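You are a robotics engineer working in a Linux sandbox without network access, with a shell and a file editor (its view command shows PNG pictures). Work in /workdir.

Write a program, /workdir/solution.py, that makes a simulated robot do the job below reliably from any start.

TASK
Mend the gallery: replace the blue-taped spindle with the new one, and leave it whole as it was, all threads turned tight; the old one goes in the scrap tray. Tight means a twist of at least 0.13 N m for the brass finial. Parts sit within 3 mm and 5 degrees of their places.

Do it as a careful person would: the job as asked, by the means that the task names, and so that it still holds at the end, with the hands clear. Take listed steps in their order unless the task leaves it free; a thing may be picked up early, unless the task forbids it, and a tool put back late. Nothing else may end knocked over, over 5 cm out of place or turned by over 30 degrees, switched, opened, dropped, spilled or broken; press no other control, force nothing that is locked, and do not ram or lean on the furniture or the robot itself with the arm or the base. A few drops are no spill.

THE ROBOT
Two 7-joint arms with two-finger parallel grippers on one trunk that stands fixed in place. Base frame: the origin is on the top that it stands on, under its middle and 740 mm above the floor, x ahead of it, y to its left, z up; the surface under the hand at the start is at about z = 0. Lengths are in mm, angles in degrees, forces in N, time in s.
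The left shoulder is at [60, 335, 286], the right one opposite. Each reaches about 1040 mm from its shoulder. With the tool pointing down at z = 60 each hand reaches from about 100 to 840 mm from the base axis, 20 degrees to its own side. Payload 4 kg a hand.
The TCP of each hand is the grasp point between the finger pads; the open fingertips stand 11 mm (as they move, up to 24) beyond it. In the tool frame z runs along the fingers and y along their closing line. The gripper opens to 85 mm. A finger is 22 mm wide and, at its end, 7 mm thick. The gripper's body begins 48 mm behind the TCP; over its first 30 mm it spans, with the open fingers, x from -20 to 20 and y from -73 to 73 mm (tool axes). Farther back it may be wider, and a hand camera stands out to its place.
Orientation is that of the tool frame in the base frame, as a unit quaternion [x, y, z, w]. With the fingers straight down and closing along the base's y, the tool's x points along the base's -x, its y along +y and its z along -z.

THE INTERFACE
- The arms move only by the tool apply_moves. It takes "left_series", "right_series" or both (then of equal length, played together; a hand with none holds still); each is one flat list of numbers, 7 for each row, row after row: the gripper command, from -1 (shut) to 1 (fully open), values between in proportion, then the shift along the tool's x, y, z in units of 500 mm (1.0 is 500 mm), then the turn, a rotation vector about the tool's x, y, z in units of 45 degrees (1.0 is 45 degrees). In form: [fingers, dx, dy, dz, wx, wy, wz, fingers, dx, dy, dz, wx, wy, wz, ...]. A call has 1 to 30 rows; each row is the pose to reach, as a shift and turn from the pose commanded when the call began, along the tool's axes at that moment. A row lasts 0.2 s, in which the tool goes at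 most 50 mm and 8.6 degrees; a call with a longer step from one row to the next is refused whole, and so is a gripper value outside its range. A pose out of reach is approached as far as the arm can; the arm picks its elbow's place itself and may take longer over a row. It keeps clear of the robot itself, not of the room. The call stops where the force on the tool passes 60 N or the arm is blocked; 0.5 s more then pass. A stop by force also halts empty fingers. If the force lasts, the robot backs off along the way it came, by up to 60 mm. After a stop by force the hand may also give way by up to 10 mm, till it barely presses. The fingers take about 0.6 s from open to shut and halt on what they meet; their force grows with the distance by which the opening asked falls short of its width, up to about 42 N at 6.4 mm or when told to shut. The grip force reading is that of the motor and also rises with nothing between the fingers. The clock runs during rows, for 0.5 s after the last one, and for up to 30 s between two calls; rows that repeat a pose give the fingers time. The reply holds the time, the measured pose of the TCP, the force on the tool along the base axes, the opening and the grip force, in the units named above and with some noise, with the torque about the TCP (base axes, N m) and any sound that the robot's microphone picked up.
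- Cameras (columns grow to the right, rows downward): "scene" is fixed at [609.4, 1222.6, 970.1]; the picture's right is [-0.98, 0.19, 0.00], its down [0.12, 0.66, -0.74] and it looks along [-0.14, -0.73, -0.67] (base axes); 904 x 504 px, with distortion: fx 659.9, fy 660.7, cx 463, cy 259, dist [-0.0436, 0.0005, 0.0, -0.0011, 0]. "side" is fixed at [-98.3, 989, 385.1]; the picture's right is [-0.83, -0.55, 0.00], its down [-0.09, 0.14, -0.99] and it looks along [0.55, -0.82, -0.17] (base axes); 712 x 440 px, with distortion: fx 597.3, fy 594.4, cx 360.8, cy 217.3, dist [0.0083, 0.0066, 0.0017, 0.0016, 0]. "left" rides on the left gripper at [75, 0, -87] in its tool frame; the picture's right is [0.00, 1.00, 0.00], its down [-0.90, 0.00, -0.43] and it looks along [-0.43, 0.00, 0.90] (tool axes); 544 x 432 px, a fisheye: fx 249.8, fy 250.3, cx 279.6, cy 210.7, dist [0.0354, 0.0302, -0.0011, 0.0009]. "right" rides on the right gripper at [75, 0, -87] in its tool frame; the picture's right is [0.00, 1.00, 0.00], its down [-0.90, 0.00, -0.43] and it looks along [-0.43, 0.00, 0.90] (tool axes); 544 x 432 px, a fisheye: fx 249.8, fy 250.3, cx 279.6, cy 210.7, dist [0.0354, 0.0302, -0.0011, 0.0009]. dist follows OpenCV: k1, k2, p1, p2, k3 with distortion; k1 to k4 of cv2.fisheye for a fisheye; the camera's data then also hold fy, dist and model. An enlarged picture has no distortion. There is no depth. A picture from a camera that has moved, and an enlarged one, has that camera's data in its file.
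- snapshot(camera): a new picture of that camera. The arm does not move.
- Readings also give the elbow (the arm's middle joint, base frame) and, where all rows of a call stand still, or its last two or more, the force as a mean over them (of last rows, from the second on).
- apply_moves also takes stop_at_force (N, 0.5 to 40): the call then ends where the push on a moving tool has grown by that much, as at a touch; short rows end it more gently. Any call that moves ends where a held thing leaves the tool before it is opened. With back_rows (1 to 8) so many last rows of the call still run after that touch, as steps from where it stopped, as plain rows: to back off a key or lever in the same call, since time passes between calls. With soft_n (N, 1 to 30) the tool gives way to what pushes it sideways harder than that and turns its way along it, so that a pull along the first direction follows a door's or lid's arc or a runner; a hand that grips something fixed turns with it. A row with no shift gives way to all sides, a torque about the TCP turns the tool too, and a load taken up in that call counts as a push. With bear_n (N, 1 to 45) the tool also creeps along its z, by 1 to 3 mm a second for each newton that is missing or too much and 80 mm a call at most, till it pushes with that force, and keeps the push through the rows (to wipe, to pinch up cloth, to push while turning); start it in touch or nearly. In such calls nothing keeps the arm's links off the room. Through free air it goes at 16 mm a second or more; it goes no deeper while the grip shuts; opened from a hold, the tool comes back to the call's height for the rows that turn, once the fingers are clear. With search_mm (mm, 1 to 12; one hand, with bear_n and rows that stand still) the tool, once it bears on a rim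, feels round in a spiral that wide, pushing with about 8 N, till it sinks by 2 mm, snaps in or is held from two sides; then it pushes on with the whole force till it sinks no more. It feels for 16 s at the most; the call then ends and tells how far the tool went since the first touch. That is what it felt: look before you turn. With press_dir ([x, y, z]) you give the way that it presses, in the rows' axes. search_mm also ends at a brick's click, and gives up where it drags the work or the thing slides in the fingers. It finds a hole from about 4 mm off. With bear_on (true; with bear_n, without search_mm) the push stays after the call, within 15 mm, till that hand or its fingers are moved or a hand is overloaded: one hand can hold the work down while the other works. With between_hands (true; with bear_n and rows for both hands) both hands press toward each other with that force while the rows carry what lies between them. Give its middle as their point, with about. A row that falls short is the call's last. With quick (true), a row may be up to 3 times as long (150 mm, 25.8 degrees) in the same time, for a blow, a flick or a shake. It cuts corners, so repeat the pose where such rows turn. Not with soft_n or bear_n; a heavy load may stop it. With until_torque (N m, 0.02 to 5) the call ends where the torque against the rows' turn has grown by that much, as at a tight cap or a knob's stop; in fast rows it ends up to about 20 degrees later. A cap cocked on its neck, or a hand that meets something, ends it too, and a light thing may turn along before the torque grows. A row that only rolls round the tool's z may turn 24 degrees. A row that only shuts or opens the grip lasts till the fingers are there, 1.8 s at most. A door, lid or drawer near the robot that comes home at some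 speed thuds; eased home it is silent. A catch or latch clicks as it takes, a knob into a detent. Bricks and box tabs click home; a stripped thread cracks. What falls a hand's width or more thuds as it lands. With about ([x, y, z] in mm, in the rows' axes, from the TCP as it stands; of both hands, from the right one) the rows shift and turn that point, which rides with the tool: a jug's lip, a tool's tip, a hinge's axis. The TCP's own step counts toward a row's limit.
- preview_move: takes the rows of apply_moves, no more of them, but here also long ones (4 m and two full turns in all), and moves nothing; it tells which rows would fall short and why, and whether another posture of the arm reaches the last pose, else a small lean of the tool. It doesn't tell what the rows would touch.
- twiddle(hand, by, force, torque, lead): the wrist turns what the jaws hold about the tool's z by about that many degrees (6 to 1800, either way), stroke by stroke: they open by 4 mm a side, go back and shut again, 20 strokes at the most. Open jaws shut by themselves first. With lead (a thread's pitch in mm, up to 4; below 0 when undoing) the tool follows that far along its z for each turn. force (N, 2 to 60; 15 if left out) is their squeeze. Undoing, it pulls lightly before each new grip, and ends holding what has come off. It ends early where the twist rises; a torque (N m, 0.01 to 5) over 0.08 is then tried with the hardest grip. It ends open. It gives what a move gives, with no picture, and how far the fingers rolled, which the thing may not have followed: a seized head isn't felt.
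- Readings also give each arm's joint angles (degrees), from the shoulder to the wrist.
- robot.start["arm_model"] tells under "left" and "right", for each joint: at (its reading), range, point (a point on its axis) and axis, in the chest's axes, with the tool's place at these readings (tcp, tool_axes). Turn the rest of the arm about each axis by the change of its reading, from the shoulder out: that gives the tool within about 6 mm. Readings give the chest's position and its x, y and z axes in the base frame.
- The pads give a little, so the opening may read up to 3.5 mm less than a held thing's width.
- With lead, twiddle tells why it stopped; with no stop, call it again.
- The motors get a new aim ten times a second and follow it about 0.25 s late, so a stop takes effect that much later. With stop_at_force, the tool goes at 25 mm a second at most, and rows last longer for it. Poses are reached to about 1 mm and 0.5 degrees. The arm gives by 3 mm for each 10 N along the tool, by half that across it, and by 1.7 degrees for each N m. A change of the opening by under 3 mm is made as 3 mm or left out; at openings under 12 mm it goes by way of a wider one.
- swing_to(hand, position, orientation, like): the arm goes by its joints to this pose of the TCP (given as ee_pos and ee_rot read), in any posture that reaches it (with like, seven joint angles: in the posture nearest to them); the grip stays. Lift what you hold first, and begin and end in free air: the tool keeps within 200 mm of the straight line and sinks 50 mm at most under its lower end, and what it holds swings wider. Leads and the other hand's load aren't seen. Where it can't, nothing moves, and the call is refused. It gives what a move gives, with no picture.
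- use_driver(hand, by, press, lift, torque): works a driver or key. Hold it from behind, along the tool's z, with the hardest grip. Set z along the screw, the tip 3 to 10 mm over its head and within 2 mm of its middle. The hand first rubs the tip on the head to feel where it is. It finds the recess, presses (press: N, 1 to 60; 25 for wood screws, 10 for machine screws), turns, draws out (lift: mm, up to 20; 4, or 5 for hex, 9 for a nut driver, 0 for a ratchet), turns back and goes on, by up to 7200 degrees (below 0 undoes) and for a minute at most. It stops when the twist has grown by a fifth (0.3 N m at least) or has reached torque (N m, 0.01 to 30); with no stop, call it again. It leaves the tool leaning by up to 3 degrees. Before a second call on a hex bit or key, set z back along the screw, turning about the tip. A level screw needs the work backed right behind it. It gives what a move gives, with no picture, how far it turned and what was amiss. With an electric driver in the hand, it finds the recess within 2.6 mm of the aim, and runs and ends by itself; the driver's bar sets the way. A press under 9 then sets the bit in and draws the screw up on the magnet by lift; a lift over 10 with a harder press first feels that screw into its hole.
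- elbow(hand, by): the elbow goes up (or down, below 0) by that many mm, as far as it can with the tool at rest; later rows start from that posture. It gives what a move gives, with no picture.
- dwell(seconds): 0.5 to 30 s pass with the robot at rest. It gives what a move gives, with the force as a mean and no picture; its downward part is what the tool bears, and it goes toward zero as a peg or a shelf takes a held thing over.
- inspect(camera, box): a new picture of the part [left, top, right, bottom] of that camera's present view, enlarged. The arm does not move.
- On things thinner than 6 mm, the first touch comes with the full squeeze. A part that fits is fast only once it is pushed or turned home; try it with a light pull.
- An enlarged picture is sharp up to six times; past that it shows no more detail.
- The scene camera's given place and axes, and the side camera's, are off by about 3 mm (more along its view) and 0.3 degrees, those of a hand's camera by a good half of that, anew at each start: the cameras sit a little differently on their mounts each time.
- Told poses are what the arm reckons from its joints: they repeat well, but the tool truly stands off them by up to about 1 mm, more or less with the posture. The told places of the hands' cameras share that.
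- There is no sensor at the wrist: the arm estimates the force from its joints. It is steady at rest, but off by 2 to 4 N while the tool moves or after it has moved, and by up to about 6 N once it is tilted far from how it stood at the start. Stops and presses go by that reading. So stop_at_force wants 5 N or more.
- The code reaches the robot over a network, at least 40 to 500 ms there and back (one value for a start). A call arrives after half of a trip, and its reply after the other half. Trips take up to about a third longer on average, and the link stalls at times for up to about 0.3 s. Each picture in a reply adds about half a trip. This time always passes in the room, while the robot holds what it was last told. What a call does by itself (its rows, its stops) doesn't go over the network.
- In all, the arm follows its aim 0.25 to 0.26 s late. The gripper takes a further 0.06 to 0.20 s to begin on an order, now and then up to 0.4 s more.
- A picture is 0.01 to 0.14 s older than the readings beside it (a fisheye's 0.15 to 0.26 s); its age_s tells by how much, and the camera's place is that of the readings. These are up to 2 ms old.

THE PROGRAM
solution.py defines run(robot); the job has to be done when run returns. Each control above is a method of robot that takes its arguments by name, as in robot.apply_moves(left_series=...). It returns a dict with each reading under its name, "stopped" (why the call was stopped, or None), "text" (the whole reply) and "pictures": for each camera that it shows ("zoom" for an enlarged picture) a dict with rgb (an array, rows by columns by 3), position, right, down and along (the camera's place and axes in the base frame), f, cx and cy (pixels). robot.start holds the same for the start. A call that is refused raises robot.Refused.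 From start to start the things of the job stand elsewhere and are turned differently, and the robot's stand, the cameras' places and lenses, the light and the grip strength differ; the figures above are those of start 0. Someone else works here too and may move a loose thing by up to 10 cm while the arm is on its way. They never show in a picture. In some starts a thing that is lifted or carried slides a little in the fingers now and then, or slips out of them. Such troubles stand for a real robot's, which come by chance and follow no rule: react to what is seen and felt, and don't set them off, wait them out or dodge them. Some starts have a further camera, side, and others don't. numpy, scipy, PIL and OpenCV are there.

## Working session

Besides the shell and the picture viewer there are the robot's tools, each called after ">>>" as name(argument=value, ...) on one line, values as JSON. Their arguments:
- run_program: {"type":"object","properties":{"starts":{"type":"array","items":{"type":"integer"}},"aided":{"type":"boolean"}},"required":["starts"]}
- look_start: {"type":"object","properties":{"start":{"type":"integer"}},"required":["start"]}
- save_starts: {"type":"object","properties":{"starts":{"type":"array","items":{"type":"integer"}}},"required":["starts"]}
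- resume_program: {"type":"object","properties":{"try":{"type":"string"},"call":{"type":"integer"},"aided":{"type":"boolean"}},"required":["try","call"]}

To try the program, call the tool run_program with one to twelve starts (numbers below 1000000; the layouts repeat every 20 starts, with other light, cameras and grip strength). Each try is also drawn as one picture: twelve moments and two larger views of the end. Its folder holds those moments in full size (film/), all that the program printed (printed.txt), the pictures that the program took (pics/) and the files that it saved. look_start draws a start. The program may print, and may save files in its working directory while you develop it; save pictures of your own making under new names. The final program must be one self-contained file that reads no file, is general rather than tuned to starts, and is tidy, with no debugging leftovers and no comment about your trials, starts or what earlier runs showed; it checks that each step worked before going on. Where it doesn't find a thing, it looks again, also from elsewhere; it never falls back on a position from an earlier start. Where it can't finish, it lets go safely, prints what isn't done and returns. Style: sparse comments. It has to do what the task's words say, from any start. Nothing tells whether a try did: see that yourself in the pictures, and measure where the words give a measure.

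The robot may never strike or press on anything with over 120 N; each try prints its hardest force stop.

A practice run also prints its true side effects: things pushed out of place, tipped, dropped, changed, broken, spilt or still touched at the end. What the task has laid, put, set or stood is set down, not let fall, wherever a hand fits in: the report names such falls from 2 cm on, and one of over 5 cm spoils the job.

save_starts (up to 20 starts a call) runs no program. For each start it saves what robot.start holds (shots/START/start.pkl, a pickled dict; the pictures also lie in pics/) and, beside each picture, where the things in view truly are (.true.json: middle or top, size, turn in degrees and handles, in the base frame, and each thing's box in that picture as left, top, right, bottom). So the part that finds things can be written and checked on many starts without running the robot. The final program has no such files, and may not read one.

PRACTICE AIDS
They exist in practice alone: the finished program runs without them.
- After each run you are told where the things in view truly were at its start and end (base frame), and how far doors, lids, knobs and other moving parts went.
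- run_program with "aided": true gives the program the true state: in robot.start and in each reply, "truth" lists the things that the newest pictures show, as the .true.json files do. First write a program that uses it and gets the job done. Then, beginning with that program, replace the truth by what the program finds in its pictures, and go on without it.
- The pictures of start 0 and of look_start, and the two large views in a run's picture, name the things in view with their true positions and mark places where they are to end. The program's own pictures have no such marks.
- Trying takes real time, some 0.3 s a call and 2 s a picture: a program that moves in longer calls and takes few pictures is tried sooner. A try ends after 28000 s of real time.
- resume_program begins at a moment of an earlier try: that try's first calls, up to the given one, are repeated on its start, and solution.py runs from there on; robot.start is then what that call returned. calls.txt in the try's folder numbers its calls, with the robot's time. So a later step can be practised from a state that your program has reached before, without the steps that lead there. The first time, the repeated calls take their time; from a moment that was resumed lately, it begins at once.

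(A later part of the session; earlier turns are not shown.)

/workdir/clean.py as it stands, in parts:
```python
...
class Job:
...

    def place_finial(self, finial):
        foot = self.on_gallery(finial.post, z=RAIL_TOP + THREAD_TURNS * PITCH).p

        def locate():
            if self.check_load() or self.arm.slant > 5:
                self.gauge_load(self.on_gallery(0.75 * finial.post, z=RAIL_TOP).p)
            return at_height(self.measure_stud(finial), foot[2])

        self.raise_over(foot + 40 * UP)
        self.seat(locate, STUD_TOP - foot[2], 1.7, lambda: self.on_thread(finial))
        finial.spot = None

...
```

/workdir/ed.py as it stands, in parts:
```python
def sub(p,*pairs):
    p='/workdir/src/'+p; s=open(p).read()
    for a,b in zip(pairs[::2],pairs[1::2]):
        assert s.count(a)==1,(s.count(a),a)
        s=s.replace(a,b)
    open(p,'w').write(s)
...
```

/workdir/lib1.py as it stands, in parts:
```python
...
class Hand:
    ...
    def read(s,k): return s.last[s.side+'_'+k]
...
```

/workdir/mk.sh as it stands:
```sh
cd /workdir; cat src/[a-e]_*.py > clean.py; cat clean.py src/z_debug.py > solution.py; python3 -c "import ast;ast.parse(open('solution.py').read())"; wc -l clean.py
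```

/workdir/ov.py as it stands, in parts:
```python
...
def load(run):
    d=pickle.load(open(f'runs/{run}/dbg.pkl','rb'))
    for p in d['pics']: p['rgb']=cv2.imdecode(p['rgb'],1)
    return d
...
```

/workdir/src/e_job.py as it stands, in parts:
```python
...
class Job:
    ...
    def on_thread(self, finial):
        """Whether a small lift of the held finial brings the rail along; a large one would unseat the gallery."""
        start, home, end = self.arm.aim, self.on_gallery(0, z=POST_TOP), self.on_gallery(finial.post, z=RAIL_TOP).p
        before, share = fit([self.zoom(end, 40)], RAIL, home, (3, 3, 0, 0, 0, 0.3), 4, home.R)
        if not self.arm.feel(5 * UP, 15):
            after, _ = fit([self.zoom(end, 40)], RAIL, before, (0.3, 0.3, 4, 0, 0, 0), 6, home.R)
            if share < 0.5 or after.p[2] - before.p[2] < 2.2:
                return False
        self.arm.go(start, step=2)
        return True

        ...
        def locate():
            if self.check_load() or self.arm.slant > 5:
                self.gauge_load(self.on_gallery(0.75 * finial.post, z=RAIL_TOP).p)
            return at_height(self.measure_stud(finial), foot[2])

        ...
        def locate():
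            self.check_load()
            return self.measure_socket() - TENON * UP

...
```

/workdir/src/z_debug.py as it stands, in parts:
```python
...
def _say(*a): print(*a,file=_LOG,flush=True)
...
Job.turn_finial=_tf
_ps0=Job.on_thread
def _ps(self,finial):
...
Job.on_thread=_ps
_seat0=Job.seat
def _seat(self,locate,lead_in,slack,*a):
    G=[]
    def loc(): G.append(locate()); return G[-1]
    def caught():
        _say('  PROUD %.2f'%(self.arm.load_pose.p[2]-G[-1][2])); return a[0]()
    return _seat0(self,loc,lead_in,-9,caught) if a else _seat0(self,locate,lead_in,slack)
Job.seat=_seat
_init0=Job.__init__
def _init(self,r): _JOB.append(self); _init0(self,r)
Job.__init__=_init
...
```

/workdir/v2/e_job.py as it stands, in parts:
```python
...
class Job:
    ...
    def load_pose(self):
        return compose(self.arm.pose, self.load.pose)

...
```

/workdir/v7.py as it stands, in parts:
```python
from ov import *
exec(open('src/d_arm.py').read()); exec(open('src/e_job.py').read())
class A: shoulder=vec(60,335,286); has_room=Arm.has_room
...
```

```bash
cd /workdir; for s in 1 2 4 9; do echo "== $s"; grep -h "THREAD\|PROUD" runs/044_start$s/dbg.txt | head -22 | sed 's/  THREAD //; s/finial//g' | tr '\n' ';' | cut -c1-1500; echo; done
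```

```text
== 1
lift_ far  True share 0.74 0.69 rise 3.57 slant -8;lift_ far  True share 0.75 0.65 rise 3.95 slant -8;lift_ far  False share 0.73 0.82 rise -0.90 slant -8;lift_ near  False share 0.65 0.79 rise -0.14 slant -8;  PROUD -0.10;place_/seat/caught far  True share 0.57 0.47 rise 4.04 slant -8;  PROUD -0.20;place_/seat/caught near  False share 0.64 0.74 rise -0.38 slant -9;  PROUD -0.20;place_/seat/caught near  True share 0.62 0.64 rise 3.58 slant -9;

== 2
lift_ far  False share 0.63 0.77 rise -0.37 slant -8;lift_ near  True share 0.70 0.62 rise 5.26 slant -8;lift_ near  True share 0.70 0.62 rise 3.96 slant -8;lift_ near  True share 0.72 0.63 rise 3.79 slant -8;lift_ near  False share 0.71 0.80 rise -0.47 slant -8;  PROUD 0.14;place_/seat/caught far  False share 0.41 0.41 rise 4.46 slant 69;  PROUD 0.12;place_/seat/caught far  False share 0.41 0.42 rise 4.36 slant 70;  PROUD 3.07;place_/seat/caught far  False share 0.43 0.41 rise -0.04 slant 70;  PROUD 3.00;place_/seat/caught far  False share 0.42 0.38 rise 0.22 slant 70;  PROUD 6.45;place_/seat/caught far  False share 0.42 0.43 rise -0.07 slant 71;  PROUD 2.80;place_/seat/caught far  False share 0.38 0.43 rise 0.26 slant 72;  PROUD 1.70;place_/seat/caught far  False share 0.44 0.45 rise 0.23 slant 72;  PROUD -0.02;place_/seat/caught far  False share 0.45 0.44 rise 2.40 slant 72;  PROUD 2.90;

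== 4
loosen/unscrew/lift_ far  False share 0.77 0.79 rise -0.62 slant -8;lift_ near  False share 0.77 0.83 rise -0.13 slant -8;  PROUD 0.01;place_/seat/caught far  False share 0.43 0.41 rise 1.32 slant 70;  PROUD -0.31;place_/seat/caught far  False share 0.41 0.44 rise 0.41 slant 72;  PROUD 0.15;place_/seat/caught far  False share 0.47 0.42 rise 3.94 slant 72;  PROUD 0.15;place_/seat/caught far  False share 0.39 0.40 rise 3.67 slant 74;  PROUD 3.03;place_/seat/caught far  False share 0.42 0.46 rise 0.68 slant 74;  PROUD 2.93;place_/seat/caught far  False share 0.41 0.45 rise -0.08 slant 74;  PROUD -0.02;place_/seat/caught far  False share 0.38 0.40 rise -1.53 slant 75;  PROUD 0.74;place_/seat/caught far  False share 0.42 0.41 rise -4.17 slant 75;  PROUD 2.86;place_/seat/caught far  False share 0.38 0.39 rise -0.69 slant 75;  PROUD 2.91;place_/seat/caught far  False share 0.38 0.47 rise 0.03 slant 75;

== 9
lift_ far  False share 0.52 0.63 rise -0.13 slant -8;loosen/unscrew/lift_ near  False share 0.71 0.72 rise -0.53 slant -8;  PROUD 0.20;place_/seat/caught far  False share 0.48 0.54 rise 2.97 slant -8;  PROUD -0.10;place_/seat/caught far  True share 0.52 0.59 rise 2.51 slant -9;  PROUD -0.14;place_/seat/caught near  False share 0.38 0.36 rise 0.82 slant 71;  PROUD -0.30;place_/seat/caught near  False share 0.40 0.38 rise -0.61 slant 71;  PROUD 3.54;place_/seat/caught near  False share 0.37 0.40 rise -2.19 slant 71;  PROUD 0.16;place_/seat/caught near  False share 0.39 0.43 rise 0.38 slant 73;  PROUD -0.04;place_/seat/caught near  False share 0.37 0.39 rise 1.34 slant 73;  PROUD 3.12;place_/seat/caught near  False share 0.38 0.39 rise -0.63 slant 73;  PROUD 3.16;place_/seat/caught near  False share 0.38 0.36 rise -0.51 slant 73;  PROUD 2.84;place_/seat/caught near  False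 share 0.35 0.38 rise -0.33 slant 74;
```

```bash
cd /workdir; awk '/^#/{n=substr($1,2)+0} n>=292' runs/044_start2/dbg.txt | grep "place_finial\|THREAD\|PROUD\|MOVED\|FAILED" | grep -v "settle\|PIC\|check_load" | sed -E 's/ +/ /g; s/\[ /[/g; s/ \]/]/g; s/ j \[[^]]*\]//; s/place_finial/pf/' | cut -c1-185 | head -64
```

```text
#313 694.8 pf/raise_over [412.8 455.2 208.7] e [1. 1.6 -0.8] yaw -89.8 [0.2 -53.9] F [-1.6, -1.6, -1.1] Mz 0.16 w 25.6 24.8 
 MOVED True [-22.2 -1.1 22.] slant 69.2 hold [-23.2 -0.8 22.9]
#315 696.6 pf/seat/loc/locate/gauge_load [384.2 454.5 171.4] e [0.2 0.9 -0.5] yaw -89.5 [0.2 -53.6] F [-1.3, -1.9, -1.7] Mz 0.21 w 25.6 24.8 
#316 697.9 pf/seat/loc/locate/gauge_load/feel [384.5 454.4 165.6] e [0.5 0.8 -0.] yaw -89.7 [0.1 -53.6] F [-0.9, -3.0, -0.1] Mz 0.12 w 25.6 24.4 stopped in row 4 (left hand): the force 
#317 699.4 pf/seat/loc/locate/gauge_load [412. 454.1 209.7] e [0.2 0.5 0.2] yaw -89.5 [0.2 -53.8] F [-2.6, -1.5, -0.9] Mz 0.27 w 25.6 24.7 
 FIT 173 pf/seat/loc/locate/measure_stud STUD_END [412.74 440.65 121.] d [-0.14 0.02 0.] rot [0. 0. 0.] share 0.86
#322 704.8 pf/seat/feel [412.1 454.1 171.7] e [0.2 -0.1 -0.] yaw -89.5 [0.4 -53.7] F [-2.2, -2.1, 1.7] Mz 0.19 w 25.6 24.8 stopped in row 3 (left hand): the force on the tool changed by
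 PROUD 0.14
 FIT 174 pf/seat/caught/on_thread RAIL [300.28 441.18 121.] d [-0.6 1.14 0.] rot [0. 0. -0.01] share 0.41
#324 706.1 pf/seat/caught/on_thread/feel [411.8 454.5 176.5] e [-0.1 0.3 -0.2] yaw -89.6 [0.5 -53.6] F [-2.9, -1.5, -0.6] Mz 0.23 w 25.6 25.0 
 FIT 175 pf/seat/caught/on_thread RAIL [300.49 441.17 125.46] d [0.21 -0. 4.46] rot [0. 0. 0.] share 0.41
 THREAD pf/seat/caught far finial False share 0.41 0.41 rise 4.46 slant 69
#326 707.5 pf/seat [412.3 453.6 209.3] e [0.5 0. -0.2] yaw -89.7 [0.4 -53.7] F [-1.5, -2.7, -1.3] Mz 0.13 w 25.6 24.5 
 MOVED True [-23.8 -0.8 23.6] slant 69.7 hold [-23.5 -0.8 22.1]
#328 709.3 pf/seat/loc/locate/gauge_load [384. 453.3 171.6] e [-0.1 0.2 -0.1] yaw -89.7 [0.4 -53.7] F [-1.5, -0.4, -1.5] Mz 0.23 w 25.6 24.9 
#329 710.7 pf/seat/loc/locate/gauge_load/feel [384.1 453.3 165.4] e [0. 0.2 -0.] yaw -89.7 [0.4 -53.7] F [-3.8, -1.4, 0.2] Mz 0.43 w 25.6 24.1 stopped in row 4 (left hand): the force on
#330 712.2 pf/seat/loc/locate/gauge_load [412.2 454.5 210.3] e [0.4 0.9 0.8] yaw -89.7 [0.4 -53.7] F [-2.3, -1.5, -1.9] Mz 0.28 w 25.6 25.0 
 FIT 181 pf/seat/loc/locate/measure_stud STUD_END [413. 440.55 121.] d [0.12 -0.09 0.] rot [0. 0. 0.] share 0.92
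#334 716.2 pf/seat/feel [412.4 452.8 171.5] e [0.2 -0.7 -0.] yaw -89.6 [0.3 -53.8] F [-1.4, -2.9, 0.7] Mz 0.15 w 25.6 24.8 stopped in row 3 (left hand): the force on the tool changed by
 PROUD 0.12
 FIT 182 pf/seat/caught/on_thread RAIL [300.62 439.74 121.] d [-0.26 -0.3 0.] rot [0. 0. -0.22] share 0.41
#336 717.5 pf/seat/caught/on_thread/feel [411.9 453.7 175.6] e [-0.3 0.2 -0.9] yaw -89.7 [0.3 -53.7] F [-3.1, -2.1, -6.8] Mz 0.09 w 25.6 25.1 
 FIT 183 pf/seat/caught/on_thread RAIL [300.6 439.83 125.36] d [-0.02 0.1 4.36] rot [0. 0. 0.] share 0.42
 THREAD pf/seat/caught far finial False share 0.41 0.42 rise 4.36 slant 70
#338 718.9 pf/seat [412. 453.8 209.3] e [0.2 0.2 -0.2] yaw -89.5 [0.2 -53.7] F [-0.6, -1.4, -1.9] Mz 0.01 w 25.6 24.1 
 MOVED False [-24. -0.8 22.8] slant 69.7 hold [-24. -0.8 22.8]
#340 720.7 pf/seat/loc/locate/gauge_load [383.6 453.7 172.1] e [-0.5 0.2 -0.3] yaw -89.5 [0.2 -53.7] F [-2.5, -1.8, -0.1] Mz 0.18 w 25.6 24.8 
#341 722.2 pf/seat/loc/locate/gauge_load/feel [384.3 454.1 165.5] e [0.2 0.6 -0.] yaw -89.6 [0.2 -53.7] F [-3.0, -1.1, 0.0] Mz 0.42 w 25.6 24.6 stopped in row 4 (left hand): the force o
#342 723.6 pf/seat/loc/locate/gauge_load [412.1 454. 209.7] e [0.3 0.4 0.2] yaw -89.5 [0.2 -53.7] F [-2.8, -1.3, -1.8] Mz 0.23 w 25.6 24.5 
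 FIT 189 pf/seat/loc/locate/measure_stud STUD_END [412.99 440.4 121.] d [0.11 -0.24 0.] rot [0. 0. 0.] share 0.92
#346 727.5 pf/seat/feel [413.9 453.6 174.5] e [0.5 0.1 -0.] yaw -89.5 [0.4 -53.8] F [-1.0, -0.7, -0.8] Mz 0.1 w 25.6 24.3 stopped in row 3 (left hand): the force on the tool changed by 
 PROUD 3.07
 FIT 190 pf/seat/caught/on_thread RAIL [302.46 440.27 121.] d [1.58 0.24 0.] rot [0. 0. -0.35] share 0.43
#348 728.8 pf/seat/caught/on_thread/feel [413.7 453.6 179.1] e [0.3 0.1 -0.4] yaw -89.5 [0.4 -53.8] F [-1.5, -2.0, -2.6] Mz 0.08 w 25.6 24.8 
 FIT 191 pf/seat/caught/on_thread RAIL [302.92 440.52 120.96] d [0.46 0.25 -0.04] rot [0. 0. 0.] share 0.41
 THREAD pf/seat/caught far finial False share 0.43 0.41 rise -0.04 slant 70
#350 730.3 pf/seat [411.7 454.1 209.3] e [-0.1 0.5 -0.2] yaw -89.5 [0.3 -53.8] F [-1.9, -0.7, -2.7] Mz 0.13 w 25.6 24.9 
 MOVED False [-24.1 -0.8 22.8] slant 69.7 hold [-24.1 -0.8 22.8]
#352 732.0 pf/seat/loc/locate/gauge_load [383.8 453.5 172.2] e [-0.3 -0. -0.3] yaw -89.7 [0.2 -53.8] F [-1.5, -1.1, -0.9] Mz 0.22 w 25.6 24.3 
#353 733.4 pf/seat/loc/locate/gauge_load/feel [384.3 454. 165.5] e [0.2 0.5 -0.] yaw -89.8 [0.2 -53.8] F [-0.9, -1.1, 2.2] Mz 0.08 w 25.6 25.0 stopped in row 4 (left hand): the force on
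#354 734.8 pf/seat/loc/locate/gauge_load [411.8 453.7 209.1] e [0. 0.1 -0.4] yaw -89.7 [0.3 -53.8] F [-3.1, -1.4, -1.0] Mz 0.41 w 25.6 25.2 
 FIT 197 pf/seat/loc/locate/measure_stud STUD_END [413.1 440.09 121.] d [0.22 -0.54 0.] rot [0. 0. 0.] share 0.86
#358 738.8 pf/seat/feel [413.1 454.5 174.5] e [0.2 0.3 -0.] yaw -89.8 [0.2 -53.8] F [-1.9, -0.3, 1.1] Mz 0.17 w 25.6 24.3 stopped in row 3 (left hand): the force on the tool changed by 
 PROUD 3.00
 FIT 198 pf/seat/caught/on_thread RAIL [301.73 440.25 121.] d [0.84 0.21 0.] rot [0. 0. -0.35] share 0.42
#360 740.0 pf/seat/caught/on_thread/feel [413. 454.3 179.1] e [0.1 0.1 -0.4] yaw -89.8 [0.2 -53.8] F [-3.4, 0.4, -1.5] Mz 0.32 w 25.6 25.0 
 FIT 199 pf/seat/caught/on_thread RAIL [302.29 440.48 121.22] d [0.57 0.24 0.22] rot [0. 0. 0.] share 0.38
 THREAD pf/seat/caught far finial False share 0.42 0.38 rise 0.22 slant 70
#362 741.5 pf/seat [411.7 453.4 209.1] e [-0.1 -0.2 -0.4] yaw -89.8 [0.2 -53.8] F [-1.6, -1.0, -1.2] Mz 0.12 w 25.6 24.5 
 MOVED True [-24.1 -0.8 22.9] slant 71.0 hold [-25.6 -1. 22.4]
#364 743.3 pf/seat/loc/locate/gauge_load [383.8 453.4 173.2] e [0.1 0.1 -0.3] yaw -89.7 [0.1 -54.2] F [-0.9, -1.3, 0.8] Mz 0.1 w 25.6 24.8 
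#365 744.7 pf/seat/loc/locate/gauge_load/feel [384. 453.5 167.] e [0.3 0.2 -0.] yaw -89.7 [0.2 -54.2] F [-1.9, -0.2, 0.9] Mz 0.25 w 25.6 24.7 stopped in row 4 (left hand): the force on 
#366 746.1 pf/seat/loc/locate/gauge_load [412.4 454.3 210.4] e [0.6 0.7 0.9] yaw -89.7 [0.1 -53.7] F [-1.5, -2.0, -1.2] Mz 0.18 w 25.6 24.6 
 FIT 205 pf/seat/loc/locate/measure_stud STUD_END [413.2 441.5 121.] d [0.33 0.87 0.] rot [0. 0. 0.] share 0.65
#371 751.3 pf/seat/feel [411.3 455.9 179.5] e [-0.1 0.3 0.] yaw -89.8 [0.2 -54.1] F [-2.2, -2.0, 0.8] Mz 0.18 w 25.6 24.3 stopped in row 2 (left hand): the force on the tool changed by 
 PROUD 6.45
 FIT 206 pf/seat/caught/on_thread RAIL [301.03 440.11 121.] d [0.15 0.08 0.] rot [0. 0. -0.36] share 0.42
#373 752.5 pf/seat/caught/on_thread/feel [411.4 455.8 184.] e [-0. 0.2 -0.5] yaw -89.8 [0.2 -54.1] F [-2.7, -1.5, -0.6] Mz 0.28 w 25.6 24.9 
 FIT 207 pf/seat/caught/on_thread RAIL [301.25 440.24 120.93] d [0.22 0.13 -0.07] rot [0. 0. 0.] share 0.43
 THREAD pf/seat/caught far finial False share 0.42 0.43 rise -0.07 slant 71
#375 754.0 pf/seat [411.7 453.4 208.9] e [-0.1 -0.2 -0.6] yaw -89.7 [0.1 -53.7] F [-1.1, -1.2, -1.9] Mz -0.05 w 25.6 24.7 
 MOVED True [-26. -1.1 22.8] slant 71.7 hold [-28.6 -1.1 23.6]
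#377 755.8 pf/seat/loc/locate/gauge_load [382.6 454.1 176.1] e [-1. 0.2 -0.5] yaw -90.0 [0.2 -54.4] F [-0.5, -0.9, -0.5] Mz 0.01 w 25.6 24.5 
#378 757.2 pf/seat/loc/locate/gauge_load/feel [383.4 454.7 170.3] e [-0.2 0.8 -0.] yaw -90.0 [0.3 -54.4] F [-1.8, -0.8, 1.3] Mz 0.29 w 25.6 24.2 stopped in row 4 (left hand): the force 
```

```bash
cd /workdir; ./lg.sh 044_start2 138 153 200 | grep -v "settle\|PIC" | sed -E 's/ j \[[^]]*\]//' | cut -c1-190; python3 - <<'E'
from ed import *
sub('e_job.py',"            if share < 0.5 or after.p[2] - before.p[2] < 2.2:","            if share < 0.3 or after.p[2] - before.p[2] < 2:")
s=open('src/z_debug.py').read()
a,b=s.index('_OVER='),s.index('_ps0=Job.on_thread')
s=s[:a]+s[b:]
a,b=s.index('_seat0=Job.seat'),s.index('_init0=Job.__init__')
s=s[:a]+'''_seat0=Job.seat
def _seat(self,locate,lead_in,slack,*a):
    G=[]; lg=self.arm.let_go
    def loc(): G.append(locate()); return G[-1]
    def let(): _say('  SEATED',self.arm.load.name,'%.2f'%(self.arm.load_pose.p[2]-G[-1][2]),len(G)); lg()
    self.arm.let_go=let
    try: return _seat0(self,loc,lead_in,slack,*a)
    finally: del self.arm.let_go
Job.seat=_seat
'''+s[b:]
open('src/z_debug.py','w').write(s)
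E
sh mk.sh; grep -c "_OVER" solution.py; tail -1 solution.py
```

```text
#138 359.8 lift_finial/let_go [188.1 447.4 220.1] e [0.1 -0.2 0.6] yaw 97.2 [1.1 -7.7] F [0.5, -0.1, -2.9] Mz -0.1 w 38.4 0.0 
#139 363.4 lift_finial/reach_in [190. 440.7 219.5] e [0.1 0.6 0.] yaw -19.7 [-7.5 2.8] F [-0.3, -0.2, 2.0] Mz -0.07 w 38.4 0.1 
#140 366.4 lift_finial/reach_in/feel [189.3 440.7 174.1] e [-0.6 0.6 0.2] yaw -19.7 [-7.6 2.7] F [-0.2, -0.2, -0.8] Mz -0.07 w 38.4 0.2 
#143 370.0 lift_finial/take/grip [190.1 440.3 174.4] e [0.2 0.2 0.5] yaw -19.3 [-7.6 2.8] F [1.7, -2.1, -1.1] Mz -0.09 w 25.6 24.4 
 FIT 73 lift_finial/take FINIAL [189.18 440.97 141.] d [0.24 0.53 0.] rot [0. 0. 0.] share 0.85
#145 374.3 lift_finial [188.5 441.1 174.9] e [-0.3 -0.3 -0.] yaw 97.3 [1. -7.6] F [-1.5, 0.1, -0.1] Mz -0.09 w 25.6 25.0 
 FIT 74 lift_finial/on_thread RAIL [301.32 440.29 121.] d [1.34 0.13 0.] rot [0. 0. 0.45] share 0.71
#147 375.5 lift_finial/on_thread/feel [189.1 441.3 179.8] e [0.3 -0.1 -0.1] yaw 97.3 [1.1 -7.7] F [0.1, 0.1, -1.7] Mz -0.07 w 25.6 25.0 
 FIT 75 lift_finial/on_thread RAIL [301.43 440.27 120.53] d [0.11 -0.02 -0.47] rot [0. 0. 0.] share 0.80
 THREAD lift_finial near finial False share 0.71 0.80 rise -0.47 slant -8
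#149 377.2 lift_finial/draw_out/feel [189.4 441.3 194.1] e [0.6 -0.1 0.2] yaw 97.3 [1.1 -7.5] F [-0.5, -0.8, -1.3] Mz -0.17 w 25.6 24.8 
#150 381.4 park/hover [259.7 272.6 225.2] e [0. 0. 0.] yaw -49.6 [-5.3 6.5] F [1.0, -0.5, -0.5] Mz -0.03 w 0.0 17.8 stopped in row 20 (left hand): the held thing left the to
#151 382.7 back_off/grip [260.1 272.4 225.3] e [0.4 -0.2 0.1] yaw -49.6 [-5.3 6.3] F [1.4, 0.0, -1.1] Mz 0.0 w 12.0 0.1 
#152 383.7 back_off [260.1 272.4 225.4] e [0.4 -0.2 0.2] yaw -49.6 [-5.3 6.3] F [1.3, 0.0, -1.1] Mz 0.0 w 12.0 0.1 
FAILED bring near finial | the near finial slipped out of the fingers | t 383.7 #152
#153 385.3 straighten/swing [259.2 272.6 350.4] e [-0.5 0. 0.4] yaw -49.5 [-5.3 6.3] F [1.2, -0.5, -0.8] Mz 0.05 w 12.0 0.1 
1536 clean.py
0
_PLANS={}
```

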